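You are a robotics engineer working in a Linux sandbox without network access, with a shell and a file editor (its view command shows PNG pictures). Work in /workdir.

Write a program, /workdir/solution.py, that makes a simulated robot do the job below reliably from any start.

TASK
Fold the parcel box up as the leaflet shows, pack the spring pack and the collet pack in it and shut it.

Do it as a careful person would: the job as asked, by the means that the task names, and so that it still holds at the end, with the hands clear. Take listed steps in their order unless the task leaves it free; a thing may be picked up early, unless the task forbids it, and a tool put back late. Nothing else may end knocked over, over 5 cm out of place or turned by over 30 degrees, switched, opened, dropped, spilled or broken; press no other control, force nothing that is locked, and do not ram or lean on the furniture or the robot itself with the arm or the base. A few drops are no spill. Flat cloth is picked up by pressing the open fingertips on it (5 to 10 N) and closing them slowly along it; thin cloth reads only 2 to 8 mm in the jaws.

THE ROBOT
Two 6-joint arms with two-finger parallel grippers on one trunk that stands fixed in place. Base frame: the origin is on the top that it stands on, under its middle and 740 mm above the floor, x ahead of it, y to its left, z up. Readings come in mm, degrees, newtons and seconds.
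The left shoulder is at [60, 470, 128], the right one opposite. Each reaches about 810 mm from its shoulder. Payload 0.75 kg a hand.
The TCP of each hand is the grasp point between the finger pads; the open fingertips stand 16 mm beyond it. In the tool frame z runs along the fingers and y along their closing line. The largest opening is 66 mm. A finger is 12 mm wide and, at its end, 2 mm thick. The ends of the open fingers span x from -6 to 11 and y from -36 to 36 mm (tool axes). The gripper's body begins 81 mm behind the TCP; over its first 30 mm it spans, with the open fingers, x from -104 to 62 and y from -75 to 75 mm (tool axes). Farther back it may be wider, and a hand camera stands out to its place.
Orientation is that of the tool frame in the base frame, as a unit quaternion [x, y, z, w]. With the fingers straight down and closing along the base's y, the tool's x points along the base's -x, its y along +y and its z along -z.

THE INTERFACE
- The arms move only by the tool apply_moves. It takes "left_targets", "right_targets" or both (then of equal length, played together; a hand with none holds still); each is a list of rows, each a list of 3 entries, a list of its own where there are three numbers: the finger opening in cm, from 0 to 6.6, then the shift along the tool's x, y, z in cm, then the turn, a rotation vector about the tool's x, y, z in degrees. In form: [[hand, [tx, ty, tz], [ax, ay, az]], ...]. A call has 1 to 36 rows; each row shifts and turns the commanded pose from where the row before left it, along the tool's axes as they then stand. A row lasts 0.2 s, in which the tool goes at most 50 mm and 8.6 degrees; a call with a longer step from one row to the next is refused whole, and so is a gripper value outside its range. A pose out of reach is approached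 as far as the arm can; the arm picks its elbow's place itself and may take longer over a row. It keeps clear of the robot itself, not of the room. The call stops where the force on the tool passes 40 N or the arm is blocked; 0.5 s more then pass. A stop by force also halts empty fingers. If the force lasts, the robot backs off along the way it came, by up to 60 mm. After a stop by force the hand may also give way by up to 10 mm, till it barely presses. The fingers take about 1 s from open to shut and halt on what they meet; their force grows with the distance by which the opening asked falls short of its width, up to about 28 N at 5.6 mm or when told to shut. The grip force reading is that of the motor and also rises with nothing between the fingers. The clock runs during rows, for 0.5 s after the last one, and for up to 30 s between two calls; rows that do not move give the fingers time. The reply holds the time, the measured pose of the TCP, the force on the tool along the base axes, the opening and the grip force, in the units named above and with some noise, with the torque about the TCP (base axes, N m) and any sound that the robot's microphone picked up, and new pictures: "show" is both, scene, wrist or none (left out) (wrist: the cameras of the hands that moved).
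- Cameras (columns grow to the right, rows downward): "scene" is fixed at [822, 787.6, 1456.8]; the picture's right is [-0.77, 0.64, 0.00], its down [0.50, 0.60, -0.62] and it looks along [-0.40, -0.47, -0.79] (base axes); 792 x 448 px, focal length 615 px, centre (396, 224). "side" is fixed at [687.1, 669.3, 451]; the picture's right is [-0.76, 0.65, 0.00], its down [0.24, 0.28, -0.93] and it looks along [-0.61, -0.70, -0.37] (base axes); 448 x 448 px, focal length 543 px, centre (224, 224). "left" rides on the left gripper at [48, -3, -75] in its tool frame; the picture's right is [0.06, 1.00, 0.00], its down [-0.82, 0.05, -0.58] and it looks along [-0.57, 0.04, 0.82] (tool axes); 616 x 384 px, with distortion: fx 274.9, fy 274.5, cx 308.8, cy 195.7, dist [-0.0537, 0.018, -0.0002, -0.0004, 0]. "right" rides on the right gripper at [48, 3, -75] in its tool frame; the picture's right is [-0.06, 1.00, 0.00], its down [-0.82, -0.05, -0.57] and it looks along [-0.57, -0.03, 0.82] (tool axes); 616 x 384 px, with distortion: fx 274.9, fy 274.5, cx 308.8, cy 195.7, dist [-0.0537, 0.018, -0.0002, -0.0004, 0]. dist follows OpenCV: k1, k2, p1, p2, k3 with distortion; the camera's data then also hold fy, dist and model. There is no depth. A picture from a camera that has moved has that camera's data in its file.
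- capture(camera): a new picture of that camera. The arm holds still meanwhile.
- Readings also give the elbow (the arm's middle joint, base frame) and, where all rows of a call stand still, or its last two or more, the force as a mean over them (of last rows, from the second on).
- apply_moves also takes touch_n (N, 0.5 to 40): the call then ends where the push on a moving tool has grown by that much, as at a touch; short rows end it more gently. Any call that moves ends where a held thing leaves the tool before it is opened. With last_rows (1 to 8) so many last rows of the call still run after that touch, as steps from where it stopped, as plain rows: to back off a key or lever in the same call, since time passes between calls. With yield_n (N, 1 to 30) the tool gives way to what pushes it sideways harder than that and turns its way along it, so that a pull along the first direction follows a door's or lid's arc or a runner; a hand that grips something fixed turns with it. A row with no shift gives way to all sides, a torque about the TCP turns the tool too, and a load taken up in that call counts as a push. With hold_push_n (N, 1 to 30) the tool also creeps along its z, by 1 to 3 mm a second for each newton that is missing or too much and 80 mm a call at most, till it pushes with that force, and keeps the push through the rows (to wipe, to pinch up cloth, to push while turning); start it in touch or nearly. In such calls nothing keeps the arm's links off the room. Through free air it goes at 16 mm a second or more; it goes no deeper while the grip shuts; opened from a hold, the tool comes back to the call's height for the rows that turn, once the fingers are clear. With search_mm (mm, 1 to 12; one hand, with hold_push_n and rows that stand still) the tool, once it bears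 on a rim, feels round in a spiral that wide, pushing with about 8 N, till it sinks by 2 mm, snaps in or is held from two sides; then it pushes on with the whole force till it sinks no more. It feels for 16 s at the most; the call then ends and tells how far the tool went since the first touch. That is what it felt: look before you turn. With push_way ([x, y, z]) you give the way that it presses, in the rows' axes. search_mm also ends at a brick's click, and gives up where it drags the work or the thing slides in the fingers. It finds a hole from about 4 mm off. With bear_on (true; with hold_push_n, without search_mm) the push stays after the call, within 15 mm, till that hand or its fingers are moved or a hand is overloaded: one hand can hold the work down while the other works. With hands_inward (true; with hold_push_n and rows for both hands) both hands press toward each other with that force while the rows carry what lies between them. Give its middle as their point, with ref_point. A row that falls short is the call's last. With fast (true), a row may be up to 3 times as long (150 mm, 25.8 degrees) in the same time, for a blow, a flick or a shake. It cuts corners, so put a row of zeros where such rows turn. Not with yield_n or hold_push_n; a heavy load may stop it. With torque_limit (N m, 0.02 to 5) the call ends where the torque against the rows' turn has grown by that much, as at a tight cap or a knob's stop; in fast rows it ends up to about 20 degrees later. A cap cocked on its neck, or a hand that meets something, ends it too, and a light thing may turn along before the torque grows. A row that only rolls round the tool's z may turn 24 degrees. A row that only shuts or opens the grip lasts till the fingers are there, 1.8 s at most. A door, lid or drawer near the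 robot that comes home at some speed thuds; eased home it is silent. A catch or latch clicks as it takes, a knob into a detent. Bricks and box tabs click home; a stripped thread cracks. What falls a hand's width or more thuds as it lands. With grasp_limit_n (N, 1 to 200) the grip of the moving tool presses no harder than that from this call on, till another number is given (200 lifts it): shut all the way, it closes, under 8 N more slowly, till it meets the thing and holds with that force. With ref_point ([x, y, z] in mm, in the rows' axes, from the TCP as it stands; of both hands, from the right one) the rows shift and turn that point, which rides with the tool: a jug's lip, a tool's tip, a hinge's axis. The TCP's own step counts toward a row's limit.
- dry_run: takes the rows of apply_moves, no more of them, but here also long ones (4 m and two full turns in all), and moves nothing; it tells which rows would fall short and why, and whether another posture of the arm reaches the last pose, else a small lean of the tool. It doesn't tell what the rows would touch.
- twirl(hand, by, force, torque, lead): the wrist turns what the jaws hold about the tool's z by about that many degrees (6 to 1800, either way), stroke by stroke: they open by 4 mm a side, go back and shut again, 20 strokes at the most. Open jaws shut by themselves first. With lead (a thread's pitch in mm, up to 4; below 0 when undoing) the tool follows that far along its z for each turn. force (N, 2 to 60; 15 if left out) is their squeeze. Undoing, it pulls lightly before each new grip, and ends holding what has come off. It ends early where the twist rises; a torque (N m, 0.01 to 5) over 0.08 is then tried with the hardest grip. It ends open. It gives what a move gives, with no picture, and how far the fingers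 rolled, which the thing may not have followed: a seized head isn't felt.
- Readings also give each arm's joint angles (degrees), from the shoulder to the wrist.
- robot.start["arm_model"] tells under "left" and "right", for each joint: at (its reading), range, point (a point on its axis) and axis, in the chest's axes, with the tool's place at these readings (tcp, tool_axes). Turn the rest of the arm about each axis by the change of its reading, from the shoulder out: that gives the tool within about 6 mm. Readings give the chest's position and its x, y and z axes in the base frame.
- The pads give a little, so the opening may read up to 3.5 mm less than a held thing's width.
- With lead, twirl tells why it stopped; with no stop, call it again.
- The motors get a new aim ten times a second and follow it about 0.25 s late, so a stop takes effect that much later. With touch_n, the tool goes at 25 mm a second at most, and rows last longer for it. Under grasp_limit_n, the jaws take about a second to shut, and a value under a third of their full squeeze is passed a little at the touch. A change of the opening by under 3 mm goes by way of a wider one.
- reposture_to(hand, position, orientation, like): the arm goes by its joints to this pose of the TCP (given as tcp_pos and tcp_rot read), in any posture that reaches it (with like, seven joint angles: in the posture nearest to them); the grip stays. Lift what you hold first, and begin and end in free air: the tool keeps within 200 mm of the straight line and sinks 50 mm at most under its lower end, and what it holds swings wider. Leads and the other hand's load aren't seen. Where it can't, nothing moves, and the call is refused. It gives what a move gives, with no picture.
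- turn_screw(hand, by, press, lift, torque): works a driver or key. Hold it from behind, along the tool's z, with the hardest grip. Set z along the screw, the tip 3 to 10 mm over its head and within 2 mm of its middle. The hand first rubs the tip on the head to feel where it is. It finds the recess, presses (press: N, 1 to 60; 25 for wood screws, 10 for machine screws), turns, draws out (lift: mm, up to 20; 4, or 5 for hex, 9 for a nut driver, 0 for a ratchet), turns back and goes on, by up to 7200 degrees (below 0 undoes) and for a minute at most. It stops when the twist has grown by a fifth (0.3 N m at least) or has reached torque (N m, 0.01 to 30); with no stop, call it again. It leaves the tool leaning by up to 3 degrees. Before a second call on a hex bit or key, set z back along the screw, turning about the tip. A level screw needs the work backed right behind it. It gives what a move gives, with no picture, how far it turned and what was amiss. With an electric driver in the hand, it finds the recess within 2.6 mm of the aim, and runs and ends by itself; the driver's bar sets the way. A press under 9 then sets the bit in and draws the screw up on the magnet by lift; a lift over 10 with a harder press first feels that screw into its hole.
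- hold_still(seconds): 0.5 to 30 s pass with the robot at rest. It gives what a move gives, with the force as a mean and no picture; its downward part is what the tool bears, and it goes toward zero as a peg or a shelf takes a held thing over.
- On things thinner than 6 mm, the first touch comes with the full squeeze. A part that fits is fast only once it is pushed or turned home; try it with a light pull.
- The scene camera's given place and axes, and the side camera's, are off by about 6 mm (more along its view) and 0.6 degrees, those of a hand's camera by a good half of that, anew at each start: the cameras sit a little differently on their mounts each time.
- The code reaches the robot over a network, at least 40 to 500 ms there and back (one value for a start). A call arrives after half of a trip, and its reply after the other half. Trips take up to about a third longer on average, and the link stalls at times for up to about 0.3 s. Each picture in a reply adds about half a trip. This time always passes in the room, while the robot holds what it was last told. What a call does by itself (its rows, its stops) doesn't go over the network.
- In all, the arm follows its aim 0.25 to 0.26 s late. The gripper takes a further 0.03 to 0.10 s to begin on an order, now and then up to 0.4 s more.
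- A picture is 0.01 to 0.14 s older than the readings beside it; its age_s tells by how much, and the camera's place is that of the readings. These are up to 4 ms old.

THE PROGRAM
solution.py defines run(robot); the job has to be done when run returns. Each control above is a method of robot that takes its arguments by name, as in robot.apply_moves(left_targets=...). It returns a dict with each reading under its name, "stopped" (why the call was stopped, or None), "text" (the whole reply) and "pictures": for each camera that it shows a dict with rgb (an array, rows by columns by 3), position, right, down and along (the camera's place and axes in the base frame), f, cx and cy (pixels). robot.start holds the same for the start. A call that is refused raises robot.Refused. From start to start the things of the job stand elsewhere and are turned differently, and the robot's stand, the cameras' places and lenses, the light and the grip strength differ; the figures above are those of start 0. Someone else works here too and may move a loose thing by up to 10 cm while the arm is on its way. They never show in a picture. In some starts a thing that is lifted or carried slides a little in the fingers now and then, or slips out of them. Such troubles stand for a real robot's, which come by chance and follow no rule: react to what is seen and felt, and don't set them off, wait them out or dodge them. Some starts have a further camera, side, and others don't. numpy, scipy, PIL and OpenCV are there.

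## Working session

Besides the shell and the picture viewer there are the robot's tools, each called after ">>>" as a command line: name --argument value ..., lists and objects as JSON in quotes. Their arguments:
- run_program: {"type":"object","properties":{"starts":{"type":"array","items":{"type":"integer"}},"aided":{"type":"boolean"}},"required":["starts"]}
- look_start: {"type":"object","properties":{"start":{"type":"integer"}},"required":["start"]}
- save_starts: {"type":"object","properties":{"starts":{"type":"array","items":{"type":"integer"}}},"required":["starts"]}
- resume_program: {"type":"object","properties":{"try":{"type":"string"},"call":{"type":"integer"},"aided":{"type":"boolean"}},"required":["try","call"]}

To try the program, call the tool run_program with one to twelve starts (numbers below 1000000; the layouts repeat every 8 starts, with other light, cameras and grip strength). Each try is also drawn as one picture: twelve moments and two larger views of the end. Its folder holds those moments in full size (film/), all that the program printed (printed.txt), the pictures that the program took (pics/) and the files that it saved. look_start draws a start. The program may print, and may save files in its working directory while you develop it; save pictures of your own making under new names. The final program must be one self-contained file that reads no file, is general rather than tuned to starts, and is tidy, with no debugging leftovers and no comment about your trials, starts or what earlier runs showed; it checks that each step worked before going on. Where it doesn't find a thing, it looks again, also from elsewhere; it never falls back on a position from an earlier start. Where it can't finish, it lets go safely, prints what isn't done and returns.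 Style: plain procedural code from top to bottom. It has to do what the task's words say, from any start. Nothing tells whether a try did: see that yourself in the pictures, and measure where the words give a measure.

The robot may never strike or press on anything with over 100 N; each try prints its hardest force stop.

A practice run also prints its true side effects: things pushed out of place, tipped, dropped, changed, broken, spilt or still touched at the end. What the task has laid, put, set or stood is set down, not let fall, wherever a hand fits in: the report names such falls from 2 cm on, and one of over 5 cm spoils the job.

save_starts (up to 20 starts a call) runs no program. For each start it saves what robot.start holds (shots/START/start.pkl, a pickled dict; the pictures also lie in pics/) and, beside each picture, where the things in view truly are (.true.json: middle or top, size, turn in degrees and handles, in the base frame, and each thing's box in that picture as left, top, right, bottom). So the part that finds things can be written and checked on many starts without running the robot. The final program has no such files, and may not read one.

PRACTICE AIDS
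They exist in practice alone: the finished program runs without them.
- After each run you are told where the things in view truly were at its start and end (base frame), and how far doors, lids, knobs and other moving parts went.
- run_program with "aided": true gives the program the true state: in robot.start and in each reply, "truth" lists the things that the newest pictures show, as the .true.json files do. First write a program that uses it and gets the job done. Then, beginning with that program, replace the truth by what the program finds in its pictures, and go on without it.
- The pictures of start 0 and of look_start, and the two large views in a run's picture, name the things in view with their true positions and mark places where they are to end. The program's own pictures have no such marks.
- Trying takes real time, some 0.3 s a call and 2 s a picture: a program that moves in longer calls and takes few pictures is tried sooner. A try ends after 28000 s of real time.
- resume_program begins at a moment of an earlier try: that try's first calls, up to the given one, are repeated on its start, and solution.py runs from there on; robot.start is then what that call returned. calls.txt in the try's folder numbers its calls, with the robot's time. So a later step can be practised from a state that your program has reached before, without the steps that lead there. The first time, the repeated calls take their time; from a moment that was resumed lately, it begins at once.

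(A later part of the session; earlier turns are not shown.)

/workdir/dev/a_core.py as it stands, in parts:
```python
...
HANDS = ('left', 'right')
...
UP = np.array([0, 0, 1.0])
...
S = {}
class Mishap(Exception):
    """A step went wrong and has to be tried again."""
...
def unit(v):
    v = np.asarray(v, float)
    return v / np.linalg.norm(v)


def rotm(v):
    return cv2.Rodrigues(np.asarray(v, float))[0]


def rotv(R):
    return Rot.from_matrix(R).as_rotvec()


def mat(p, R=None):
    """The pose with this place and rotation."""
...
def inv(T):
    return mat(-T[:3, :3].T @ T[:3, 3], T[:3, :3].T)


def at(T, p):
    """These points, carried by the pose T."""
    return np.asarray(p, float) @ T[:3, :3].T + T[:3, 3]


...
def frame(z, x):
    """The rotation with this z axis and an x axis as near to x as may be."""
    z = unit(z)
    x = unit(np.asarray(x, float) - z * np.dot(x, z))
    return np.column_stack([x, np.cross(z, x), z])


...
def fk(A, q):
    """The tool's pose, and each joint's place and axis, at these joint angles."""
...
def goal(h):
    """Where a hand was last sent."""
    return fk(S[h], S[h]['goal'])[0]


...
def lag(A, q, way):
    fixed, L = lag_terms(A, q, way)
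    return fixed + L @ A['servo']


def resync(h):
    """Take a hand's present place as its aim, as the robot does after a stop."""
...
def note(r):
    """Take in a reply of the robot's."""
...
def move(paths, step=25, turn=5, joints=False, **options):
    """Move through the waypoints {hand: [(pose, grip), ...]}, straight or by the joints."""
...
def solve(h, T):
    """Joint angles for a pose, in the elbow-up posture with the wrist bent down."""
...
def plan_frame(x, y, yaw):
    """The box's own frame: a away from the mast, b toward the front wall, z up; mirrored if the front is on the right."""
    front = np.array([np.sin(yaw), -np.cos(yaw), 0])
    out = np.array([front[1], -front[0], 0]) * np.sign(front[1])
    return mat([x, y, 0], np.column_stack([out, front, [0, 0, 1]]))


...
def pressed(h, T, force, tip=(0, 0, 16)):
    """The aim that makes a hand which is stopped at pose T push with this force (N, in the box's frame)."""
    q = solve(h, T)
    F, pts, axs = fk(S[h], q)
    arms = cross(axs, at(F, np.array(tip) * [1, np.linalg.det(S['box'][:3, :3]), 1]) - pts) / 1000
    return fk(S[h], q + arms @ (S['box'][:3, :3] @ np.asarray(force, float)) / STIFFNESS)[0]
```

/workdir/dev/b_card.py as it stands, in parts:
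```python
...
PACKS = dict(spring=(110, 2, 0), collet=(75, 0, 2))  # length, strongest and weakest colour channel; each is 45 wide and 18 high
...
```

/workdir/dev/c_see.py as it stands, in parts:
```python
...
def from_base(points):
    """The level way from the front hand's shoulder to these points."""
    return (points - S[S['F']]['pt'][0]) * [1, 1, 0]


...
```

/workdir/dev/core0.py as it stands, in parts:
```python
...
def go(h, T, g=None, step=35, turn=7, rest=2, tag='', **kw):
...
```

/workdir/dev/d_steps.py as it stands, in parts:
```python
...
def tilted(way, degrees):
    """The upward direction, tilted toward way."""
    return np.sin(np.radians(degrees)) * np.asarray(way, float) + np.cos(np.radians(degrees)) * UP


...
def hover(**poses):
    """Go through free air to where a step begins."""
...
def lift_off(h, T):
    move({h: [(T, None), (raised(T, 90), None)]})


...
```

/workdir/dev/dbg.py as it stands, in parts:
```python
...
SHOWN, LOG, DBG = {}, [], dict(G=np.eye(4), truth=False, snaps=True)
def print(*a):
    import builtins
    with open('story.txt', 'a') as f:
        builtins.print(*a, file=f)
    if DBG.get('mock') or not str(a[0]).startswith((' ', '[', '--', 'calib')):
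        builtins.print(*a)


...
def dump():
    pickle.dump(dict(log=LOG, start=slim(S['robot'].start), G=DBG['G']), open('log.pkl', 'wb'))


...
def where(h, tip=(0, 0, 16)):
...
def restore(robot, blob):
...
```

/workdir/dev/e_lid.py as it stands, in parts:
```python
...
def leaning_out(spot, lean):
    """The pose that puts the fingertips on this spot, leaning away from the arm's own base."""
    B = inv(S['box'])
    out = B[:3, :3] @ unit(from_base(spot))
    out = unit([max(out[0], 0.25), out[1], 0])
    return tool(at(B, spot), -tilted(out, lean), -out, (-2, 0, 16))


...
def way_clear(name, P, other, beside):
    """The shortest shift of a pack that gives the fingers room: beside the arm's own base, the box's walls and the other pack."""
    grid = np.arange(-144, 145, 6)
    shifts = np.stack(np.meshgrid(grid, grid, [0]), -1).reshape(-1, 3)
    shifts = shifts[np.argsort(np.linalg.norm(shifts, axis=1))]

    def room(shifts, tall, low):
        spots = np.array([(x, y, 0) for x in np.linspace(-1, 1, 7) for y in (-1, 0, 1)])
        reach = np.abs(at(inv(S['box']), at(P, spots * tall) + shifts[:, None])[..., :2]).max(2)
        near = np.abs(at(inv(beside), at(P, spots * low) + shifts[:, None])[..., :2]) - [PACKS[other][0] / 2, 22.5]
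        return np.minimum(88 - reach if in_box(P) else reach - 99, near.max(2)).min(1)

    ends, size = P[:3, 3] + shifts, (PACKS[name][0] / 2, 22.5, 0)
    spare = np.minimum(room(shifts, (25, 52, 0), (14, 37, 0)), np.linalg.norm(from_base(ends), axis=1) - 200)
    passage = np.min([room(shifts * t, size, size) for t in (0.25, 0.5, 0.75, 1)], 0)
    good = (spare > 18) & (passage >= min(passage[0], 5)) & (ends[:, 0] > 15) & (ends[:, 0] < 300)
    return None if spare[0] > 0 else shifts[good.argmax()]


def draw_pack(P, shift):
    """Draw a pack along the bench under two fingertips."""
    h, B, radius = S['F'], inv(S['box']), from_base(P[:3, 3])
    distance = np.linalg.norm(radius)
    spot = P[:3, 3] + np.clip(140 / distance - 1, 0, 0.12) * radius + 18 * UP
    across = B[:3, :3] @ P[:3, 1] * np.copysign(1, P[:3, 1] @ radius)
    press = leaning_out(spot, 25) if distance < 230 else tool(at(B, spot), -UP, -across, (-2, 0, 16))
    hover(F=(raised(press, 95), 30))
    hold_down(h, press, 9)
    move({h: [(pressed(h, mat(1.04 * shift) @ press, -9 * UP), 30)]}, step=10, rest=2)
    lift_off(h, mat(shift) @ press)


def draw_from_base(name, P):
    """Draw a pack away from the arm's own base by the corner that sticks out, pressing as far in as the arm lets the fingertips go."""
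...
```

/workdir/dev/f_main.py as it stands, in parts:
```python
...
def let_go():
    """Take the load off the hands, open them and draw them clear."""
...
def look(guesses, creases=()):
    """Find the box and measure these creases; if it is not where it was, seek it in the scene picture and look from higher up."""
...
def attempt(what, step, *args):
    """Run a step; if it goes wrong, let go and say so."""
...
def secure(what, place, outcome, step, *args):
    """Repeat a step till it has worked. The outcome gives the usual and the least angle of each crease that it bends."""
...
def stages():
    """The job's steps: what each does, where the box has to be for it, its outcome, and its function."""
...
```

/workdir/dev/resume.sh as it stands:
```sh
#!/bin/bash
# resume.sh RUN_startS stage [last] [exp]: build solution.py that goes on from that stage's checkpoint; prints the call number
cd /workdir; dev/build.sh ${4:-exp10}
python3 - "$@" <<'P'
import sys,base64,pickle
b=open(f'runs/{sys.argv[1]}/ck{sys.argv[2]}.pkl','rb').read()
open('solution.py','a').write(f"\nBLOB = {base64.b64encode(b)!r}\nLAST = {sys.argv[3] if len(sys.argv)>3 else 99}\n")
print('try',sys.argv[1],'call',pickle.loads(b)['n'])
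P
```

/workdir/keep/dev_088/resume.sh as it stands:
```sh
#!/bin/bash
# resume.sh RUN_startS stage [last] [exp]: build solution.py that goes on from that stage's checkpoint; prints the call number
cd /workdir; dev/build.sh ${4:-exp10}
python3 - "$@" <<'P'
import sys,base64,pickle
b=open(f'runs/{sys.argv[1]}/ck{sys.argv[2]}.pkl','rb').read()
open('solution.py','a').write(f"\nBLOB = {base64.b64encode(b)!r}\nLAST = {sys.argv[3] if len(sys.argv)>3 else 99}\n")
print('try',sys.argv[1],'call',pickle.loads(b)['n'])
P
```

```bash
cd /workdir; tail -n +20 runs/090_start131/story.txt | grep -v "^left_\|^right_\|^chest" | cut -c1-220
```

```text
q [ 49.8  -5.1 141.2  -0.9  76.2  -0.7] tip r 116.68852416798035 [135.4 382.7  36.9]
   tip [135.1 383.   36.5] 116 cmd [144.6 376.1  35.5] 128 [ 50.  -5. 141.  -1.  76.  -1.]
   tip [134.3 382.6  36.4] 116 cmd [144.6 376.1  35.5] 128 [ 50.  -5. 141.  -1.  76.  -1.]
   tip [133.8 382.3  36.3] 116 cmd [144.6 376.1  35.5] 128 [ 50.  -5. 141.  -1.  76.  -1.]
   tip [133.8 382.5  36.1] 116 cmd [144.6 376.1  35.5] 128 [ 50.  -5. 141.  -1.  76.  -1.]
   tip [147.  370.8  63.5] 133 cmd [158.4 359.6  68. ] 149 [ 49.  -5. 135.  -1.  84.  -1.]
   tip [147.5 370.4  63.8] 134 cmd [158.4 359.6  68. ] 149 [ 49.  -6. 135.  -1.  84.  -1.]
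   tip [148.  369.7 156.7] 135 cmd [156.3 362.7 162.9] 145 [ 49. -15. 125.  -1. 104.  -1.]
   tip [148.3 369.4 157.1] 135 cmd [156.3 362.7 162.9] 145 [ 49. -15. 125.  -1. 104.  -1.]
   tip [250.2 258.7 163.8] 286 cmd [259.4 249.3 183.4] 299 [ 43. -17. 117.   7.  72. -51.]
ASTRAY left (np.float64(6.956982523402623), np.float64(1.2574926943048785))
   tip [250.4 258.5 164.2] 286 cmd [260.3 252.1 178.2] 297 [ 43. -17. 117.   7.  72. -51.]
[11] t=901 look q0.46 [227.2  65.2] err[ 0.4 -0.1 -0.2] moved[ 0.3 -0.3  0.1] | back=24 e++=90 e+-=81 e-+=90 e--=81 flap=60 front=90 inner=95 top=84 w+=55 w-=55
   tip [251.2 254.  169.2] 290 cmd [260.9 248.3 179.3] 301 [ 43. -17. 116.   7.  72. -51.]
   tip [251.3 253.9 169.5] 290 cmd [261.  247.9 179.6] 301 [ 43. -17. 116.   7.  72. -51.]
   tip [103.6 346.  115.3] 133 cmd [109.  340.8 113.6] 140 [ 71. -13. 130.  -1.  95.  -1.]
   tip [103.5 346.3 115.3] 133 cmd [108.6 340.9 113.4] 139 [ 71. -13. 130.  -1.  95.  -1.]
  [16] spring clear 0.94 [101.2 387.8   0. ] 25 (array([101.8, 388.8,   9. ]), -156.0, 0)
   corner 125.37875855282215 106.56877224617968 [128.2 389.9  18. ]
   tip [161.9 352.7  92.4] 157 cmd [171.4 344.5  91.1] 169 [ 50.  -6. 128.  -1.  90.  -1.]
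TEXT t: 917.4
left hand out of reach, approached as far as the arm can: row 4 (row 4: the arm would meet the robot's body; short by 5.0 mm and 0.0 degrees)
   tip [134.6 382.1  35.7] 117 cmd [140.3 380.9  26.7] 121 [ 50.  -4. 141.  -1.  76.  -1.]
 STOP None ["left hand out of reach, approached as far as the arm can: row 4 (row 4: the arm would meet the robot's body; short by 5.0 mm and 0.0 degrees)"]
Trouble with drawing: a pose was out of reach.
    in draw_from_base:1231 move:293 play:252
   tip [134.5 382.7  35. ] 116 cmd [143.9 375.4  34.4] 128 [ 50.  -4. 141.  -1.  76.  -1.]
   tip [133.7 382.4  35.1] 116 cmd [143.9 375.4  34.4] 128 [ 50.  -4. 141.  -1.  76.  -1.]
   tip [133.1 382.1  34.8] 116 cmd [143.9 375.4  34.4] 128 [ 50.  -4. 141.  -0.  76.  -1.]
   tip [133.2 382.3  34.7] 116 cmd [143.9 375.4  34.4] 128 [ 50.  -4. 141.  -0.  76.  -1.]
   tip [145.1 370.1  61.5] 133 cmd [157.9 358.8  66.6] 150 [ 50.  -5. 135.  -1.  83.  -1.]
   tip [145.4 369.7  61.9] 133 cmd [157.9 358.8  66.6] 150 [ 50.  -5. 135.  -1.  84.  -1.]
   tip [146.5 368.6 155.8] 135 cmd [155.7 362.  162.9] 146 [ 50. -15. 125.  -1. 104.  -1.]
   tip [146.5 368.4 156.2] 135 cmd [155.7 362.  162.9] 146 [ 50. -15. 125.  -1. 104.  -1.]
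   tip [249.  257.6 163.1] 286 cmd [260.2 248.9 183.5] 300 [ 43. -17. 117.   7.  72. -51.]
ASTRAY left (np.float64(7.514177028356836), np.float64(1.1816954697698745))
   tip [249.2 257.3 163.5] 286 cmd [259.1 250.8 177.6] 298 [ 43. -17. 117.   7.  72. -51.]
[28] t=938 look q0.44 [227.1  65.5] err[ 0.3  0.2 -0.2] moved[-0.4  0.1  0.2] |
   tip [250.3 255.1 168.5] 288 cmd [260.1 249.3 183.4] 299 [ 43. -17. 117.   7.  72. -51.]
   tip [250.5 255.  169. ] 289 cmd [259.9 249.3 182.8] 299 [ 43. -17. 117.   7.  72. -51.]
   tip [124.9 354.6 116.9] 134 cmd [130.5 351.  113.7] 140 [ 61. -13. 130.  -1.  95.  -1.]
   tip [124.8 354.9 116.8] 134 cmd [130.5 350.8 114. ] 140 [ 61. -13. 130.  -1.  95.  -1.]
  [33] spring clear 0.92 [100.4 388.7   0. ] 25 (array([101.8, 388.8,   9. ]), -156.0, 0)
```

```bash
cd /workdir && grep -n "def draw_from_base" -A26 dev/e_lid.py; grep -n "def play" -A44 dev/a_core.py; cat runs/062*/story.txt | tail -30 | cut -c1-200
cat > dev/exp27.py <<'P'


def take_over(robot):
    restore(robot, BLOB)
    note(robot.start)
    for h in HANDS:
        resync(h)
        S[h]['grip'] = 0 if robot.start[h + '_grip_width'] < 10 else 66
    S['box'] = DBG['G'] @ plan_frame(235, 66, np.radians(179))
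    S['folds'].update({'front': 90, 'top': 84, 'inner': 95, 'back': 24, 'flap': 60, **{n: 89 for s in (1, -1) for n in (('side', s), ('ear', s, 1))},
                       **{('ear', s, -1): 82 for s in (1, -1)}, **{('wing', s): 55 for s in (1, -1)}})


def run(robot):
    take_over(robot)
    h = S['F']
    A = S[h]
    o = A['pt'][0] * [1, 1, 0]
    move({h: [(goal(h) @ mat([0, 0, -80]), 0)]})
    hover(F=(leaning_out(o + [100, -150, 120], 35), 0))
    hover(F=(leaning_out(o + [80, -150, 100], 35), 0))

    def probe(az, lean, z=18, skew=0, roll=0):
        out = np.array([np.cos(np.radians(az)), np.sin(np.radians(az)), 0])
        way = rotm([0, 0, np.radians(skew)]) @ out
        R = frame(-tilted(way, lean), -way) @ rotm([0, 0, np.radians(roll)])
        rows, cur = [], A['cmd']
        for r, zz in ((210, 150), (170, z), (90, z)):
            try:
                q = solve(h, mat(o + r * out + zz * UP - R @ [-6, 0, 16], R))
            except Mishap:
                return 'x'
            T = fk(A, q - A['off'] - lag(A, q, np.zeros(6)))[0]
            D = inv(cur) @ T
            cur = T
            rows.append([0, (D[:3, 3] / 10).tolist(), np.degrees(rotv(D[:3, :3])).tolist()])
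        t = robot.dry_run(left_targets=rows)['text']
        if (az, lean, z, skew) == (-45, 35, 18, 0):
            print('TEXT', t)
        m = re.findall(r'row (\d): [^;]*?(body|reach|limit|joint|itself)[^;]*; short by ([\d.]+)', t)
        return 'ok' if 'short' not in t else '/'.join(f'{a}{b[0]}{float(c) + 90 * (a == "3"):.0f}' for a, b, c in m[:1]) or t[40:120]
    azs = range(-135, -14, 15)
    for lean in (25, 35, 45, 55, 65, 72):
        print('lean', lean, *[probe(az, lean) for az in azs])
    for z in (10, 26, 34):
        print('z', z, *[probe(az, 45, z) for az in azs])
    for skew in (-12, 12):
        print('skew', skew, *[probe(az, 45, 18, skew) for az in azs])
P
dev/resume.sh 089_start131 14 99 exp27
```

```text
198:def draw_from_base(name, P):
199-    """Draw a pack away from the arm's own base by the corner that sticks out, pressing as far in as the arm lets the fingertips go."""
200-    def distance(p):
201-        return np.linalg.norm(from_base(p))
202-
203-    h, middle = S['F'], P[:3, 3] + 18 * UP
204-    corner = max((at(P, [x * (PACKS[name][0] / 2 - 3), y * 19.5, 18]) for x in (1, -1) for y in (1, -1)), key=distance)
205-    for spot in np.linspace(middle, corner, 40):
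206-        press = leaning_out(spot, 35)
207-        if distance(at(fk(S[h], solve(h, press) - S[h]['off'])[0], [0, 0, 16])) > np.clip(distance(corner) - 12, 112, 122):
208-            break
209-    else:
210-        raise Mishap(f"the {name} pack lies out of reach, under the arm's base")
211-    shift = 60 * unit(from_base(spot))
212-    print('   corner', distance(corner), distance(spot), spot)  # DEBUG
213-    hover(F=(press @ mat([0, 0, -90]), 0))
214-    move({h: [(press @ mat([0, 0, -14]), 0)]}, free=[h])
215-    move({h: [(press, 0), (pressed(h, press, -5 * UP), 0)]}, step=4, rest=2)
216-    where(h, (-2, 0, 16))
217-    move({h: [(pressed(h, mat(shift) @ press, -5 * UP), 0)]}, step=5, rest=2)
218-    where(h, (-2, 0, 16))
219-    lift_off(h, mat(shift) @ press)
220-
221-
222-def carry_pack(name, P):
223-    """Take a pack up and set it down in the free half of the box; give its place there."""
224-    h = S['F']
220:def play(tracks, rest=1, free=(), **options):
221-    """Run joint tracks {hand: [(q, grip), ...]} of equal length, with the joints' lag made up for."""
222-    rows, steps = {h: [] for h in tracks}, []
223-    for i in range(len(next(iter(tracks.values())))):
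224-        aims = {}
225-        for h, track in tracks.items():
226-            A, (q, grip) = S[h], track[i]
227-            A['way'] = np.clip(A['way'] + (q - A['goal']) / np.radians(0.15), -1, 1)
228-            A['goal'], A['grip'] = q, grip
229-            aims[h] = fk(A, q - A['off'] - lag(A, q, A['way']))[0]
230-        n = 1 + int(max(max(d / 49, a / 8.4) for d, a in (apart(S[h]['cmd'], aims[h]) for h in tracks)))
231-        steps += [i] * n
232-        for h in tracks:
233-            start = S[h]['cmd']
234-            rows[h] += [row_to(h, blend(start, aims[h], k / n)) for k in range(1, n + 1)]
235-    for h in tracks:
236-        rows[h] += [row_to(h, S[h]['cmd'])] * rest
237-    for i in range(0, len(steps) + rest, 36):
238-        extra = options if i + 36 >= len(steps) + rest else {}
239-        try:
240-            r = S['robot'].apply_moves(**{h + '_targets': rows[h][i:i + 36] for h in tracks}, **extra)
241-        except S['robot'].Refused as refusal:
242-            r = {**S['last'], 'stopped': None, 'text': f'out of reach: {refusal}'}
243-        note(r)
244-        if r['stopped'] or 'out of reach' in r['text']:
245-            print(' STOP', r['stopped'], [l for l in r['text'].split('\n') if 'out of reach' in l])  # DEBUG
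246-            whole = {h: tracks.get(h) or [(S[h]['goal'], S[h]['grip'])] * (steps[-1] + 1 if steps else 1) for h in HANDS}
247-            for h in HANDS if r['stopped'] else tracks:
248-                resync(h)
249-            slip = re.search(r'row (\d+) \((left|right) hand\): the held thing left', r['stopped'] or '')
250-            done = steps[min(i + int(slip[1]), len(steps) - 1)] if slip and steps else 0
251-            if not slip or whole[slip[2]][done][1] == 0:
252-                raise Mishap(r['stopped'] or 'a pose was out of reach')
253-            # Card that slides along half-open fingers is reported as lost, but the move may go on.
254-            return play({h: track[done:] for h, track in whole.items()}, rest, **options)
255-    for h in free:
256-        learn(h)
257-
258-
259-def row_to(h, aim):
260-    """The row that brings a hand's commanded pose to this aim."""
261-    D, S[h]['cmd'] = inv(S[h]['cmd']) @ aim, aim
262-    return [float(S[h]['grip']) / 10, (D[:3, 3] / 10).tolist(), np.degrees(rotv(D[:3, :3])).tolist()]
263-
264-
-- 14 packing the spring pack 298
  [5] spring clear 0.80 [ -1.5 328.4   0. ] 150 (array([ -1.5, 328.2,   9. ]), 149.0, 0)
  [5] collet clear 0.06 [-14.7 477.1   0. ] 32 (array([183.5, 342.4,   9. ]), -164.0, 0)
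[12] t=814 look q0.55 [225.9  64. ] err[-0.2  0.2 -0.2] moved[ 0.2 -0.1  0.1] | back=24 e++=90 e+-=81 e-+=90 e--=81 flap=60 front=90 inner=95 top=84 w+=56 w-=56
  [17] spring clear 0.64 [ 47.4 397.6   0. ] 142 (array([ 46.4, 397.3,   9. ]), 143.0, 0)
  [17] collet clear 0.06 [-15.3 481.8   0. ] 15 (array([183.5, 342.4,   9. ]), -164.0, 0)
   corner 120.12117709409956 108.50312335550316 [ 70.  361.4  18. ]
      l at[-158.2  294.2   17.9] off[-0.3 -2.   0.6] F[ 1.6 -1.9  8.5] g0.1
      l at[-152.6  237.3   18. ] off[-1.   0.6  1.1] F[0.  8.8 6.4] g0.1
[24] t=844 look q0.55 [226.1  63.8] err[ 0.   0.1 -0.1] moved[ 0.2 -0.2  0.2] |
  [29] spring clear 1.13 [ 51.2 340.8   0. ] 142 (array([ 52.5, 340.3,   9. ]), 142.0, 0)
  [29] collet clear 0.06 [-15.3 473.1   0. ] 15 (array([183.5, 342.4,   9. ]), -164.0, 0)
[36] t=872 look q0.55 [226.   63.9] err[-0.   0.1 -0.2] moved[-0.  -0.1  0.1] |
  [41] spring clear 0.90 [ 51.4 251.3   0. ] 142 (array([ 51.6, 250.3,   9. ]), 142.0, 0)
  [41] collet clear 0.06 [ 44.5 400.6   0. ] 50 (array([183.5, 342.4,   9. ]), -164.0, 0)
  [43] spring clear 0.87 [ 50.4 252.1   0. ] 142 (array([ 51.6, 250.3,   9. ]), 142.0, 0)
      l at[-175.   185.3    2.2] off[-0.5  0.2 -0.8] F[ 0.  -0.8  9.7] g44.3
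  [53] spring clear 1.06 [227.1  30.9   3. ] 0 (array([227.8,  30.4,  12. ]), 180.0, 0)
[55] t=919 look q0.55 [225.6  64. ] err[-0.4  0.2 -0.1] moved[ 0.  -0.1  0.2] |
DONE
try 089_start131 call 11
```

>>> resume_program --try "088_start131" --call 291 --aided true

```text
start 131: the program ran to its end; ended at 912 s after 93 calls; force stops 0; side effects: none; picture: runs/091_start131/film.png
truly, at the start (base frame, mm): parcel box middle [211.0, -2.0, 2.0], turned 173.0 degrees; spring pack middle [67.0, 313.0, 9.0], turned -155.0 degrees; parcel box inside top [210.0, -4.0, 3.0], turned 173.0 degrees; collet pack middle [200.0, 322.0, 9.0], turned -144.0 degrees; parcel box left lid wing middle [287.0, -258.0, 2.0], turned to 0.0 degrees (shut 90.0, open 0.0); parcel box lid flap middle [166.0, -354.0, 2.0], turned to 0.0 degrees (shut 90.0, open 0.0); parcel box inner wall middle [234.0, 179.0, 2.0], turned to -0.0 degrees (shut 90.0, open 0.0); parcel box wall top middle [230.0, 150.0, 2.0], turned to -0.0 degrees (shut 90.0, open 0.0); parcel box lid middle [180.0, -241.0, 2.0], turned to 0.0 degrees (shut 90.0, open 0.0); parcel box front wall middle [226.0, 120.0, 2.0], turned to -0.0 degrees (shut 90.0, open 0.0); parcel box left front ear middle [343.0, 105.0, 2.0], turned to -0.0 degrees (shut 90.0, open 0.0); parcel box left back ear middle [312.0, -138.0, 2.0], turned to 0.0 degrees (shut 90.0, open 0.0); parcel box right front ear middle [109.0, 134.0, 2.0], turned to -0.0 degrees (shut 90.0, open 0.0); parcel box back wall middle [195.0, -124.0, 2.0], turned to -0.0 degrees (shut 90.0, open 0.0); parcel box right lid wing middle [73.0, -231.0, 2.0], turned to 0.0 degrees (shut 90.0, open 0.0)
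truly, at the end (base frame, mm): parcel box middle [235.0, 66.0, 2.0], turned 179.0 degrees; spring pack middle [110.0, 389.0, 9.0], turned -156.0 degrees; parcel box inside top [235.0, 64.0, 3.0], turned 179.0 degrees; collet pack middle [200.0, 322.0, 9.0], turned -144.0 degrees; parcel box lid middle [231.0, -163.0, 60.0], turned to 0.3 degrees (shut 90.0, open 0.0); parcel box left lid wing middle [330.0, -161.0, 77.0], turned to 54.9 degrees (shut 90.0, open 0.0); parcel box lid flap middle [229.0, -249.0, 119.0], turned to 60.4 degrees (shut 90.0, open 0.0); parcel box right lid wing middle [132.0, -157.0, 77.0], turned to 55.0 degrees (shut 90.0, open 0.0); parcel box right front ear middle [175.0, 160.0, 29.0], turned to 89.8 degrees (shut 90.0, open 0.0); parcel box left back ear middle [297.0, -33.0, 29.0], turned to 81.3 degrees (shut 90.0, open 0.0); parcel box back wall middle [233.0, -55.0, 12.0], turned to 23.7 degrees (shut 90.0, open 0.0); parcel box wall top middle [237.0, 159.0, 55.0], turned to 84.2 degrees (shut 90.0, open 0.0); parcel box front wall middle [237.0, 162.0, 28.0], turned to 89.5 degrees (shut 90.0, open 0.0); parcel box right back ear middle [170.0, -31.0, 29.0], turned to 81.3 degrees (shut 90.0, open 0.0); parcel box inner wall middle [237.0, 155.0, 29.0], turned to 95.0 degrees (shut 90.0, open 0.0); parcel box left front ear middle [300.0, 158.0, 29.0], turned to 89.8 degrees (shut 90.0, open 0.0)
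truly, parts that move: parcel box left lid wing turns from 90 (shut) to 0 (open) degrees: 0 at the start, 0 to 54.9 on the way, 54.9 at the end; parcel box lid flap turns from 90 (shut) to 0 (open) degrees: 0 at the start, 0 to 60.4 on the way, 60.4 at the end; parcel box inner wall turns from 90 (shut) to 0 (open) degrees: -0 at the start, -0 to 95 on the way, 95 at the end; parcel box wall top turns from 90 (shut) to 0 (open) degrees: -0 at the start, -0 to 84.2 on the way, 84.2 at the end; parcel box lid turns from 90 (shut) to 0 (open) degrees: 0 at the start, 0 to 0.3 on the way, 0.3 at the end; parcel box front wall turns from 90 (shut) to 0 (open) degrees: -0 at the start, -0 to 89.5 on the way, 89.5 at the end; parcel box left front ear turns from 90 (shut) to 0 (open) degrees: -0 at the start, -0 to 89.8 on the way, 89.8 at the end; parcel box left back ear turns from 90 (shut) to 0 (open) degrees: 0 at the start, 0 to 81.3 on the way, 81.3 at the end
lean 25 3b112 3b117 3b117 3b111 3b105 3b113 3b119 3b119 3b114
TEXT left hand would fall short: row 3 (row 3: the arm would meet the robot's body; short by 26.0 mm and 0.0 degrees; no clear posture reaches the last pose from here)
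lean 35 3b111 3b115 3b114 3b109 3b102 3b112 3b116 3b116 3b113
lean 45 3b108 3b112 3b111 3b106 3b100 3b110 3b114 3b114 3b110
lean 55 3b107 3b111 3b110 3b104 3b97 3b106 3b111 3b111 3b108
lean 65 3b105 3b109 3b108 3b101 3b94 3b104 3b109 3b109 3b105
lean 72 x x x x x x x x x
z 10 3b116 3b107 3b108 3b102 3b96 3b105 3b109 3b109 3b106
z 26 3b113 3b117 3b117 3b111 3b105 3b115 3b119 3b119 3b115
z 34 3b113 3b117 3b118 3b111 3b106 3b115 3b120 3b119 3b115
skew -12 3b129 3b112 3b112 3b107 3b97 3b108 3b113 3b114 3b110
skew 12 3b110 3b114 3b111 3b106 3b102 3b111 3b115 3b115 3b110
```

```bash
cd /workdir && python3 - <<'P'
import re
p='dev/a_core.py'; s=open(p).read()
s=s.replace("""            A, (q, grip) = S[h], track[i]
            A['way'] = np.clip(A['way'] + (q - A['goal']) / np.radians(0.15), -1, 1)
            A['goal'], A['grip'] = q, grip
            aims[h] = fk(A, q - A['off'] - lag(A, q, A['way']))[0]
""","""            aims[h], S[h]['grip'] = aim_for(h, track[i][0]), track[i][1]
""")
s=s.replace('''def row_to(h, aim):
''','''def aim_for(h, q):
    """Take these joint angles as a hand's goal, and give the pose that has to be commanded for them."""
    A = S[h]
    A['way'], A['goal'] = np.clip(A['way'] + (q - A['goal']) / np.radians(0.15), -1, 1), q
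    return fk(A, q - A['off'] - lag(A, q, A['way']))[0]


def allowed(h, poses):
    """Whether the robot, which keeps clear of itself, would let a hand go through these poses."""
    track, kept = [solve(h, T) for T in poses], dict(S[h])
    rows = [row_to(h, aim_for(h, q)) for q in track]
    S[h].update(kept)
    return 'fall short' not in S['robot'].dry_run(**{h + '_targets': rows})['text']


def row_to(h, aim):
''')
open(p,'w').write(s)
p='dev/e_lid.py'; s=open(p).read()
a=s.index('def draw_from_base'); b=s.index('def carry_pack')
s=s[:a]+'''def draw_from_base(name, P):
    """Draw a pack away from the arm's own base by a corner that sticks out, pressing as far in as the robot lets the fingertips go."""
    h = S['F']
    spots = [at(P, [x * (PACKS[name][0] / 2 - inset), y * (22.5 - inset), 18])
             for inset in (18, 15, 12, 10, 8, 6, 4) for x in (1, -1) for y in (1, -1)]
    for spot in (p for p in spots if np.linalg.norm(from_base(p)) > 100):
        out, press = unit(from_base(spot)), leaning_out(spot, 35)
        above, near, down = press @ mat([0, 0, -90]), press @ mat([0, 0, -14]), pressed(h, press, -5 * UP)
        if allowed(h, [mat(-2 * out) @ T for T in (above, near, press, down)]):
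            break
    else:
        raise Mishap(f"the {name} pack lies out of reach, under the arm's base")
    print('   corner', np.linalg.norm(from_base(spot)), spot, at(inv(P), spot))  # DEBUG
    hover(F=(above, 0))
    move({h: [(near, 0)]}, free=[h])
    move({h: [(press, 0), (down, 0)]}, step=4, rest=2)
    where(h, (-2, 0, 16))
    move({h: [(pressed(h, mat(60 * out) @ press, -5 * UP), 0)]}, step=5, rest=2)
    where(h, (-2, 0, 16))
    lift_off(h, mat(60 * out) @ press)


'''+s[b:]
open(p,'w').write(s)
s=open('dev/exp27.py').read()
s=s[:s.index('def run(robot)')]+'''def run(robot):
    take_over(robot)
    try:
        let_go()
        look([S['folds']])
        for what, *step in stages()[14:globals().get('LAST', 99)]:
            print('--', what, S['robot'].n)
            secure(what, *step)
        print('DONE')
    except (Stuck, Mishap) as e:
        print('STUCK', e)
    finally:
        dump()
'''
open('dev/exp28.py','w').write(s)
P
dev/resume.sh 089_start131 14 15 exp28
```

```text
try 089_start131 call 11
```

>>> resume_program --try "088_start131" --call 291 --aided true

```text
start 131: the program ran to its end; ended at 1518 s after 252 calls; force stops 0; side effects: none; picture: runs/092_start131/film.png
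truly, at the start (base frame, mm): parcel box middle [211.0, -2.0, 2.0], turned 173.0 degrees; spring pack middle [67.0, 313.0, 9.0], turned -155.0 degrees; parcel box inside top [210.0, -4.0, 3.0], turned 173.0 degrees; collet pack middle [200.0, 322.0, 9.0], turned -144.0 degrees; parcel box left lid wing middle [287.0, -258.0, 2.0], turned to 0.0 degrees (shut 90.0, open 0.0); parcel box lid flap middle [166.0, -354.0, 2.0], turned to 0.0 degrees (shut 90.0, open 0.0); parcel box inner wall middle [234.0, 179.0, 2.0], turned to -0.0 degrees (shut 90.0, open 0.0); parcel box wall top middle [230.0, 150.0, 2.0], turned to -0.0 degrees (shut 90.0, open 0.0); parcel box lid middle [180.0, -241.0, 2.0], turned to 0.0 degrees (shut 90.0, open 0.0); parcel box front wall middle [226.0, 120.0, 2.0], turned to -0.0 degrees (shut 90.0, open 0.0); parcel box left front ear middle [343.0, 105.0, 2.0], turned to -0.0 degrees (shut 90.0, open 0.0); parcel box left back ear middle [312.0, -138.0, 2.0], turned to 0.0 degrees (shut 90.0, open 0.0); parcel box right front ear middle [109.0, 134.0, 2.0], turned to -0.0 degrees (shut 90.0, open 0.0); parcel box back wall middle [195.0, -124.0, 2.0], turned to -0.0 degrees (shut 90.0, open 0.0); parcel box right lid wing middle [73.0, -231.0, 2.0], turned to 0.0 degrees (shut 90.0, open 0.0)
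truly, at the end (base frame, mm): parcel box middle [235.0, 66.0, 2.0], turned 179.0 degrees; spring pack middle [236.0, 33.0, 12.0], turned 178.0 degrees; parcel box inside top [235.0, 64.0, 3.0], turned 179.0 degrees; collet pack middle [200.0, 322.0, 9.0], turned -144.0 degrees; parcel box lid middle [231.0, -163.0, 60.0], turned to 0.3 degrees (shut 90.0, open 0.0); parcel box left lid wing middle [330.0, -161.0, 77.0], turned to 54.9 degrees (shut 90.0, open 0.0); parcel box lid flap middle [229.0, -249.0, 119.0], turned to 60.4 degrees (shut 90.0, open 0.0); parcel box right lid wing middle [132.0, -158.0, 77.0], turned to 55.0 degrees (shut 90.0, open 0.0); parcel box wall top middle [237.0, 159.0, 55.0], turned to 84.2 degrees (shut 90.0, open 0.0); parcel box front wall middle [237.0, 163.0, 28.0], turned to 89.5 degrees (shut 90.0, open 0.0); parcel box left back ear middle [297.0, -33.0, 29.0], turned to 81.3 degrees (shut 90.0, open 0.0); parcel box inner wall middle [237.0, 155.0, 29.0], turned to 95.0 degrees (shut 90.0, open 0.0); parcel box back wall middle [233.0, -55.0, 12.0], turned to 23.7 degrees (shut 90.0, open 0.0); parcel box left front ear middle [300.0, 158.0, 29.0], turned to 89.8 degrees (shut 90.0, open 0.0); parcel box right back ear middle [170.0, -31.0, 29.0], turned to 81.3 degrees (shut 90.0, open 0.0); parcel box right front ear middle [175.0, 160.0, 29.0], turned to 89.8 degrees (shut 90.0, open 0.0)
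truly, parts that move: parcel box left lid wing turns from 90 (shut) to 0 (open) degrees: 0 at the start, 0 to 54.9 on the way, 54.9 at the end; parcel box lid flap turns from 90 (shut) to 0 (open) degrees: 0 at the start, 0 to 60.4 on the way, 60.4 at the end; parcel box inner wall turns from 90 (shut) to 0 (open) degrees: -0 at the start, -0 to 95 on the way, 95 at the end; parcel box wall top turns from 90 (shut) to 0 (open) degrees: -0 at the start, -0 to 84.2 on the way, 84.2 at the end; parcel box lid turns from 90 (shut) to 0 (open) degrees: 0 at the start, 0 to 0.3 on the way, 0.3 at the end; parcel box front wall turns from 90 (shut) to 0 (open) degrees: -0 at the start, -0 to 89.5 on the way, 89.5 at the end; parcel box left front ear turns from 90 (shut) to 0 (open) degrees: -0 at the start, -0 to 89.8 on the way, 89.8 at the end; parcel box left back ear turns from 90 (shut) to 0 (open) degrees: 0 at the start, 0 to 81.3 on the way, 81.3 at the end
ASTRAY left (np.float64(6.935604441808001), np.float64(1.3724181319218365))
Trouble with packing the spring pack: the spring pack does not come clear.
Trouble with packing the spring pack: a pose was out of reach.
ASTRAY left (np.float64(6.7942599754712365), np.float64(1.2397659957399163))
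Trouble with packing the spring pack: a pose was out of reach.
DONE
```

```bash
cd /workdir; cat runs/092_start131/story.txt | cut -c1-220
```

```text
ASTRAY left (np.float64(6.935604441808001), np.float64(1.3724181319218365))
[11] t=901 look q0.46 [227.6  65.4] err[ 0.8  0.  -0.2] moved[ 0.3 -0.3  0.1] | back=24 e++=90 e+-=81 e-+=90 e--=81 flap=60 front=90 inner=95 top=84 w+=55 w-=55
-- packing the spring pack 21
  [16] collet clear 0.78 [191.8 322.7   0. ] 38 (array([191.8, 321.7,   9. ]), -144.0, 0)
  [21] spring clear 0.96 [100.8 388.2   0. ] 25 (array([101.8, 388.8,   9. ]), -156.0, 0)
   corner 103.18819095575307 [ 69.2 368.5  18. ] [-37.   -4.5  18. ]
      l at[-164.4  297.7   17.6] off[ 0.1 -2.1  0.3] F[ 1.6 -1.8  5.4] g0.2
      l at[-158.4  238.6   18. ] off[-0.8 -1.8  1. ] F[-1.   6.   0.4] g0.2
[28] t=954 look q0.47 [227.6  65. ] err[ 0.8 -0.3 -0.2] moved[-0.8 -0.   0.2] |
  [33] spring clear 0.27 [ 98.8 370.2   0. ] 28 (array([ 99.8, 371.8,   9. ]), -148.0, 0)
  [35] spring clear 0.94 [ 98.8 371.    0. ] 30 (array([ 99.8, 371.8,   9. ]), -148.0, 0)
   corner 113.02344560334653 [133.1 385.6  18. ] [37.  -4.5 18. ]
      l at[-101.7  316.9   17.9] off[-0.6 -1.6  0.6] F[-0.1 -0.8  3.7] g0.1
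      l at[-60.4 273.   17.4] off[ 0.8 -0.9  0.4] F[-3.6  3.6 -0.7] g0.1
[42] t=990 look q0.46 [227.6  65.2] err[ 0.8 -0.1 -0.2] moved[-0.8  0.3  0.2] |
  [47] spring clear 0.19 [ 99.3 371.5   0. ] 30 (array([ 99.8, 371.8,   9. ]), -149.0, 0)
  [49] spring clear 0.93 [ 98.7 369.9   0. ] 32 (array([ 99.8, 371.8,   9. ]), -149.0, 0)
   corner 112.20739327341144 [132.3 386.   18. ] [37.  -4.5 18. ]
      l at[-101.4  317.7   17.5] off[-0.  -1.2  0.2] F[-0.3 -2.3  3.6] g0.0
      l at[-60.7 273.5  17.9] off[ 0.9 -0.7  0.9] F[-4.   4.6  0.7] g0.0
[56] t=1027 look q0.48 [227.4  65.2] err[ 0.6 -0.2 -0.2] moved[-0.8  0.1  0.2] |
  [61] spring clear 0.18 [ 98.7 370.7   0. ] 28 (array([ 99.8, 370.8,   9. ]), -149.0, 0)
  [63] spring clear 0.94 [ 98.9 369.7   0. ] 30 (array([ 99.8, 370.8,   9. ]), -149.0, 0)
   corner 114.01767469047951 [133.1 384.3  18. ] [37.  -4.5 18. ]
      l at[-100.2  316.    17.6] off[ 0.3 -1.2  0.3] F[ 1.8 -1.2  5.6] g0.0
      l at[-59.3 272.1  17.5] off[ 1.6 -0.3  0.6] F[-2.6  4.6 -0.2] g0.0
[70] t=1064 look q0.46 [227.3  65.3] err[ 0.5 -0.1 -0.2] moved[-0.6  0.2  0.2] |
  [75] spring clear 0.20 [100.4 370.5   0. ] 28 (array([100.8, 370.8,   9. ]), -149.0, 0)
  [77] spring clear 0.87 [100.1 369.9   0. ] 30 (array([100.8, 370.8,   9. ]), -149.0, 0)
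   corner 114.72063539896014 [134.4 384.5  18. ] [37.  -4.5 18. ]
      l at[-99.5 316.7  18.1] off[-0.4 -0.6  0.8] F[ 0.5 -0.7  3.6] g0.0
      l at[-58.4 272.6  18.3] off[ 0.7 -0.3  1.4] F[-3.6  4.8  0.9] g0.0
[84] t=1100 look q0.46 [227.3  65.2] err[ 0.5 -0.1 -0.2] moved[-0.5  0.1  0.2] |
Trouble with packing the spring pack: the spring pack does not come clear.
    in fill_box:1299 put_pack:1292
[94] t=1118 look q0.46 [227.2  65.1] err[ 0.4 -0.2 -0.2] moved[-0.5  0.1  0.2] |
  [99] collet clear 0.84 [191.2 322.4   0. ] 35 (array([191.8, 321.7,   9. ]), -144.0, 0)
  [104] spring clear 0.15 [101.7 371.5   0. ] 30 (array([101.8, 369.8,   9. ]), -150.0, 0)
  [106] spring clear 0.86 [100.1 370.1   0. ] 30 (array([101.8, 369.8,   9. ]), -150.0, 0)
   corner 114.55507859926881 [134.4 384.7  18. ] [37.  -4.5 18. ]
      l at[-99.2 316.3  17.5] off[-0.3 -1.4  0.3] F[ 1.7 -0.3  6.1] g0.0
      l at[-58.4 272.5  17.1] off[ 0.5 -0.8  0.1] F[-3.4  5.2  1.3] g0.0
[113] t=1172 look q0.46 [227.4  65.1] err[ 0.6 -0.2 -0.1] moved[-0.4  0.2  0.2] |
  [118] spring clear 0.84 [103.3 368.6   0. ] 28 (array([103.8, 367.8,   9. ]), -151.0, 0)
   corner 110.59269685225082 [134.  389.7  18. ] [37.   4.5 18. ]
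      l at[-98.7 320.   19.1] off[ 0.7 -2.7  1.8] F[ 1.1 -2.5  4.3] g0.2
      l at[-57.2 277.7  18.7] off[ 1.  -1.7  1.7] F[-2.8  4.9 -0.2] g0.2
[125] t=1207 look q0.46 [227.6  65.2] err[ 0.8 -0.1 -0.2] moved[-0.6  0.2  0.1] |
  [130] spring clear 0.91 [103.9 368.4   0. ] 30 (array([103.8, 367.8,   9. ]), -151.0, 0)
   corner 109.54688728835251 [133.7 390.8  18. ] [37.   4.5 18. ]
 STOP None ["left hand out of reach, approached as far as the arm can: row 4 (row 4: the arm would meet the robot's body; short by 3.0 mm and 0.0 degrees)"]
Trouble with packing the spring pack: a pose was out of reach.
    in fill_box:1299 put_pack:1286 draw_from_base:1242 move:305 play:249
ASTRAY left (np.float64(6.7942599754712365), np.float64(1.2397659957399163))
[143] t=1251 look q0.47 [227.3  65.3] err[ 0.5 -0.  -0.1] moved[-0.8  0.1  0.2] |
  [148] collet clear 0.91 [191.1 321.4   0. ] 35 (array([191.8, 321.7,   9. ]), -144.0, 0)
  [153] spring clear 0.93 [104.3 368.7   0. ] 28 (array([103.8, 367.8,   9. ]), -151.0, 0)
   corner 111.25493056462297 [135.  389.7  18. ] [37.   4.5 18. ]
      l at[-97.1 321.9  17.4] off[ 1.3 -0.7  0.1] F[ 1.1 -2.3  7.6] g0.1
      l at[-54.4 280.   17.7] off[2.4 0.5 0.7] F[-2.1  4.1  0.8] g0.1
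[160] t=1307 look q0.46 [227.6  65.3] err[ 0.8 -0.1 -0.2] moved[-0.5  0.   0.1] |
  [165] spring clear 0.87 [106.8 365.3   0. ] 28 (array([106.8, 365.8,   9. ]), -154.0, 0)
   corner 115.40279249106841 [137.5 386.4  18. ] [37.   4.5 18. ]
      l at[-95.6 318.7  17.8] off[ 0.6 -0.6  0.5] F[ 1.4 -0.6  3.7] g0.3
      l at[-53.4 276.4  17.7] off[1.5 0.3 0.8] F[-3.3  4.4  0.4] g0.3
[172] t=1340 look q0.46 [227.5  65.1] err[ 0.7 -0.2 -0.1] moved[-0.8  0.1  0.2] |
  [177] spring clear 0.82 [107.7 365.4   0. ] 28 (array([107.8, 365.8,   9. ]), -154.0, 0)
   corner 115.97148331399937 [138.4 386.5  18. ] [37.   4.5 18. ]
      l at[-95.7 318.9  18.1] off[-0.7 -0.6  0.8] F[ 0.6 -1.6  3.9] g0.0
      l at[-52.7 276.4  17.2] off[ 0.7 -0.2  0.3] F[-4.2  5.4  0.6] g0.0
[184] t=1375 look q0.47 [227.4  65.2] err[ 0.6 -0.2 -0.2] moved[-0.7  0.2  0.1] |
  [189] spring clear 0.82 [120.6 356.8   0. ] 20 (array([120.8, 356.8,   9. ]), -161.0, 0)
 STOP None ["left hand out of reach, approached as far as the arm can: row 2 (row 2: the arm would meet the robot's body; short by 12.0 mm and 0.0 degrees)"]
Trouble with packing the spring pack: a pose was out of reach.
    in fill_box:1299 put_pack:1288 carry_pack:1252 move:305 play:249
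[200] t=1414 look q0.47 [227.1  65.1] err[ 0.3 -0.2 -0.2] moved[-0.6  0.2  0.2] |
  [205] collet clear 0.82 [191.1 321.6   0. ] 38 (array([191.8, 321.7,   9. ]), -144.0, 0)
  [210] spring clear 0.84 [120.4 356.7   0. ] 20 (array([120.8, 356.8,   9. ]), -161.0, 0)
[217] t=1472 look q0.46 [227.5  65.1] err[ 0.7 -0.2 -0.1] moved[-0.3  0.2  0.2] |
  [222] spring clear 0.95 [ 15.2 251.6   0. ] 20 (array([ 15.7, 252.9,   9. ]), -161.0, 0)
  [224] spring clear 1.08 [ 14.  251.2   0. ] 20 (array([ 15.7, 252.9,   9. ]), -161.0, 0)
      l at[-213.9  182.6    1.8] off[ 0.3 -0.4 -1.2] F[-0.9  1.9  5.6] g44.5
  [234] spring clear 0.85 [228.1  32.    3. ] 178 (array([227.5,  32.7,  12. ]), 178.0, 0)
[236] t=1517 look q0.47 [227.4  65.1] err[ 0.5 -0.2 -0.2] moved[-0.7  0.2  0.1] |
DONE
```

```bash
cd /workdir && python3 - <<'P'
p='dev/e_lid.py'; s=open(p).read()
s=s.replace("press @ mat([0, 0, -14]), pressed(h, press, -5 * UP)\n        if allowed(h, [mat(-2 * out)","press @ mat([0, 0, -14]), pressed(h, press, -15 * UP)\n        if allowed(h, [mat(-4 * out)")
s=s.replace("pressed(h, mat(60 * out) @ press, -5 * UP)","pressed(h, mat(60 * out) @ press, -15 * UP)")
old=s[s.index("    good = (spare > 18)"):s.index("def draw_pack")]
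print(old)
s=s.replace(old,"""    passable = (passage >= min(passage[0], 5)) & (ends[:, 0] > 15) & (ends[:, 0] < 300)
    return None if spare[0] > 0 else shifts[np.where(passable, np.minimum(spare, 18), spare[0] - 1).argmax()]


""")
open(p,'w').write(s)
P
grep -n "def way_clear" -A22 dev/e_lid.py; grep -n "def draw_from_base" -A22 dev/e_lid.py; grep -n "def put_pack" -A20 dev/e_lid.py
sed -i "s/^def run(robot):\n    take_over/&/" dev/exp28.py; dev/resume.sh 089_start131 14 15 exp28
```

```text
    good = (spare > 18) & (passage >= min(passage[0], 5)) & (ends[:, 0] > 15) & (ends[:, 0] < 300)
    return None if spare[0] > 0 else shifts[good.argmax()]



166:def way_clear(name, P, other, beside):
167-    """The shortest shift of a pack that gives the fingers room: beside the arm's own base, the box's walls and the other pack."""
168-    grid = np.arange(-144, 145, 6)
169-    shifts = np.stack(np.meshgrid(grid, grid, [0]), -1).reshape(-1, 3)
170-    shifts = shifts[np.argsort(np.linalg.norm(shifts, axis=1))]
171-
172-    def room(shifts, tall, low):
173-        spots = np.array([(x, y, 0) for x in np.linspace(-1, 1, 7) for y in (-1, 0, 1)])
174-        reach = np.abs(at(inv(S['box']), at(P, spots * tall) + shifts[:, None])[..., :2]).max(2)
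175-        near = np.abs(at(inv(beside), at(P, spots * low) + shifts[:, None])[..., :2]) - [PACKS[other][0] / 2, 22.5]
176-        return np.minimum(88 - reach if in_box(P) else reach - 99, near.max(2)).min(1)
177-
178-    ends, size = P[:3, 3] + shifts, (PACKS[name][0] / 2, 22.5, 0)
179-    spare = np.minimum(room(shifts, (25, 52, 0), (14, 37, 0)), np.linalg.norm(from_base(ends), axis=1) - 200)
180-    passage = np.min([room(shifts * t, size, size) for t in (0.25, 0.5, 0.75, 1)], 0)
181-    passable = (passage >= min(passage[0], 5)) & (ends[:, 0] > 15) & (ends[:, 0] < 300)
182-    return None if spare[0] > 0 else shifts[np.where(passable, np.minimum(spare, 18), spare[0] - 1).argmax()]
183-
184-
185-def draw_pack(P, shift):
186-    """Draw a pack along the bench under two fingertips."""
187-    h, B, radius = S['F'], inv(S['box']), from_base(P[:3, 3])
188-    distance = np.linalg.norm(radius)
198:def draw_from_base(name, P):
199-    """Draw a pack away from the arm's own base by a corner that sticks out, pressing as far in as the robot lets the fingertips go."""
200-    h = S['F']
201-    spots = [at(P, [x * (PACKS[name][0] / 2 - inset), y * (22.5 - inset), 18])
202-             for inset in (18, 15, 12, 10, 8, 6, 4) for x in (1, -1) for y in (1, -1)]
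203-    for spot in (p for p in spots if np.linalg.norm(from_base(p)) > 100):
204-        out, press = unit(from_base(spot)), leaning_out(spot, 35)
205-        above, near, down = press @ mat([0, 0, -90]), press @ mat([0, 0, -14]), pressed(h, press, -15 * UP)
206-        if allowed(h, [mat(-4 * out) @ T for T in (above, near, press, down)]):
207-            break
208-    else:
209-        raise Mishap(f"the {name} pack lies out of reach, under the arm's base")
210-    print('   corner', np.linalg.norm(from_base(spot)), spot, at(inv(P), spot))  # DEBUG
211-    hover(F=(above, 0))
212-    move({h: [(near, 0)]}, free=[h])
213-    move({h: [(press, 0), (down, 0)]}, step=4, rest=2)
214-    where(h, (-2, 0, 16))
215-    move({h: [(pressed(h, mat(60 * out) @ press, -15 * UP), 0)]}, step=5, rest=2)
216-    where(h, (-2, 0, 16))
217-    lift_off(h, mat(60 * out) @ press)
218-
219-
220-def carry_pack(name, P):
247:def put_pack(name):
248-    """Make room for the fingers round a pack and carry it into the box; give its place there."""
249-    other = next(n for n in PACKS if n != name)
250-    beside = S['packed'][other] if other in S['packed'] else find_pack(other)
251-    for _ in range(5):
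252-        P = find_pack(name)
253-        shift = way_clear(name, P, other, beside)
254-        if shift is not None and in_box(P):
255-            return P
256-        if at_base(P):
257-            draw_from_base(name, P)
258-        elif shift is None or not shift.any():
259-            return carry_pack(name, P)
260-        else:
261-            draw_pack(P, shift)
262-        look([S['folds']])
263-    raise Mishap(f'the {name} pack does not come clear')
264-
265-
266-def fill_box(*names):
267-    """Put in each of these packs that is not yet there, and see that all of them lie flat in the box."""
try 089_start131 call 11
```

```bash
cd /workdir && python3 - <<'P'
p='dev/e_lid.py'; s=open(p).read()
old=s[s.index("    passable = (passage"):s.index("def draw_pack")]
s=s.replace(old,"""    good = (spare > spare[0] + 10) & (passage >= min(passage[0], 5)) & (ends[:, 0] > 15) & (ends[:, 0] < 300)
    return None if spare[0] > 0 else shifts[np.where(good, np.minimum(spare, 18), -np.inf).argmax()]


""")
open(p,'w').write(s)
s=open('dev/exp28.py').read()
s=s.replace("""            secure(what, *step)
""","""            attempt(what, *step[2:])
""")
open('dev/exp28.py','w').write(s)
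P
tail -16 dev/exp28.py; dev/resume.sh 089_start131 14 16 exp28
```

```text
                       **{('ear', s, -1): 82 for s in (1, -1)}, **{('wing', s): 55 for s in (1, -1)}})


def run(robot):
    take_over(robot)
    try:
        let_go()
        look([S['folds']])
        for what, *step in stages()[14:globals().get('LAST', 99)]:
            print('--', what, S['robot'].n)
            attempt(what, *step[2:])
        print('DONE')
    except (Stuck, Mishap) as e:
        print('STUCK', e)
    finally:
        dump()
try 089_start131 call 11
```

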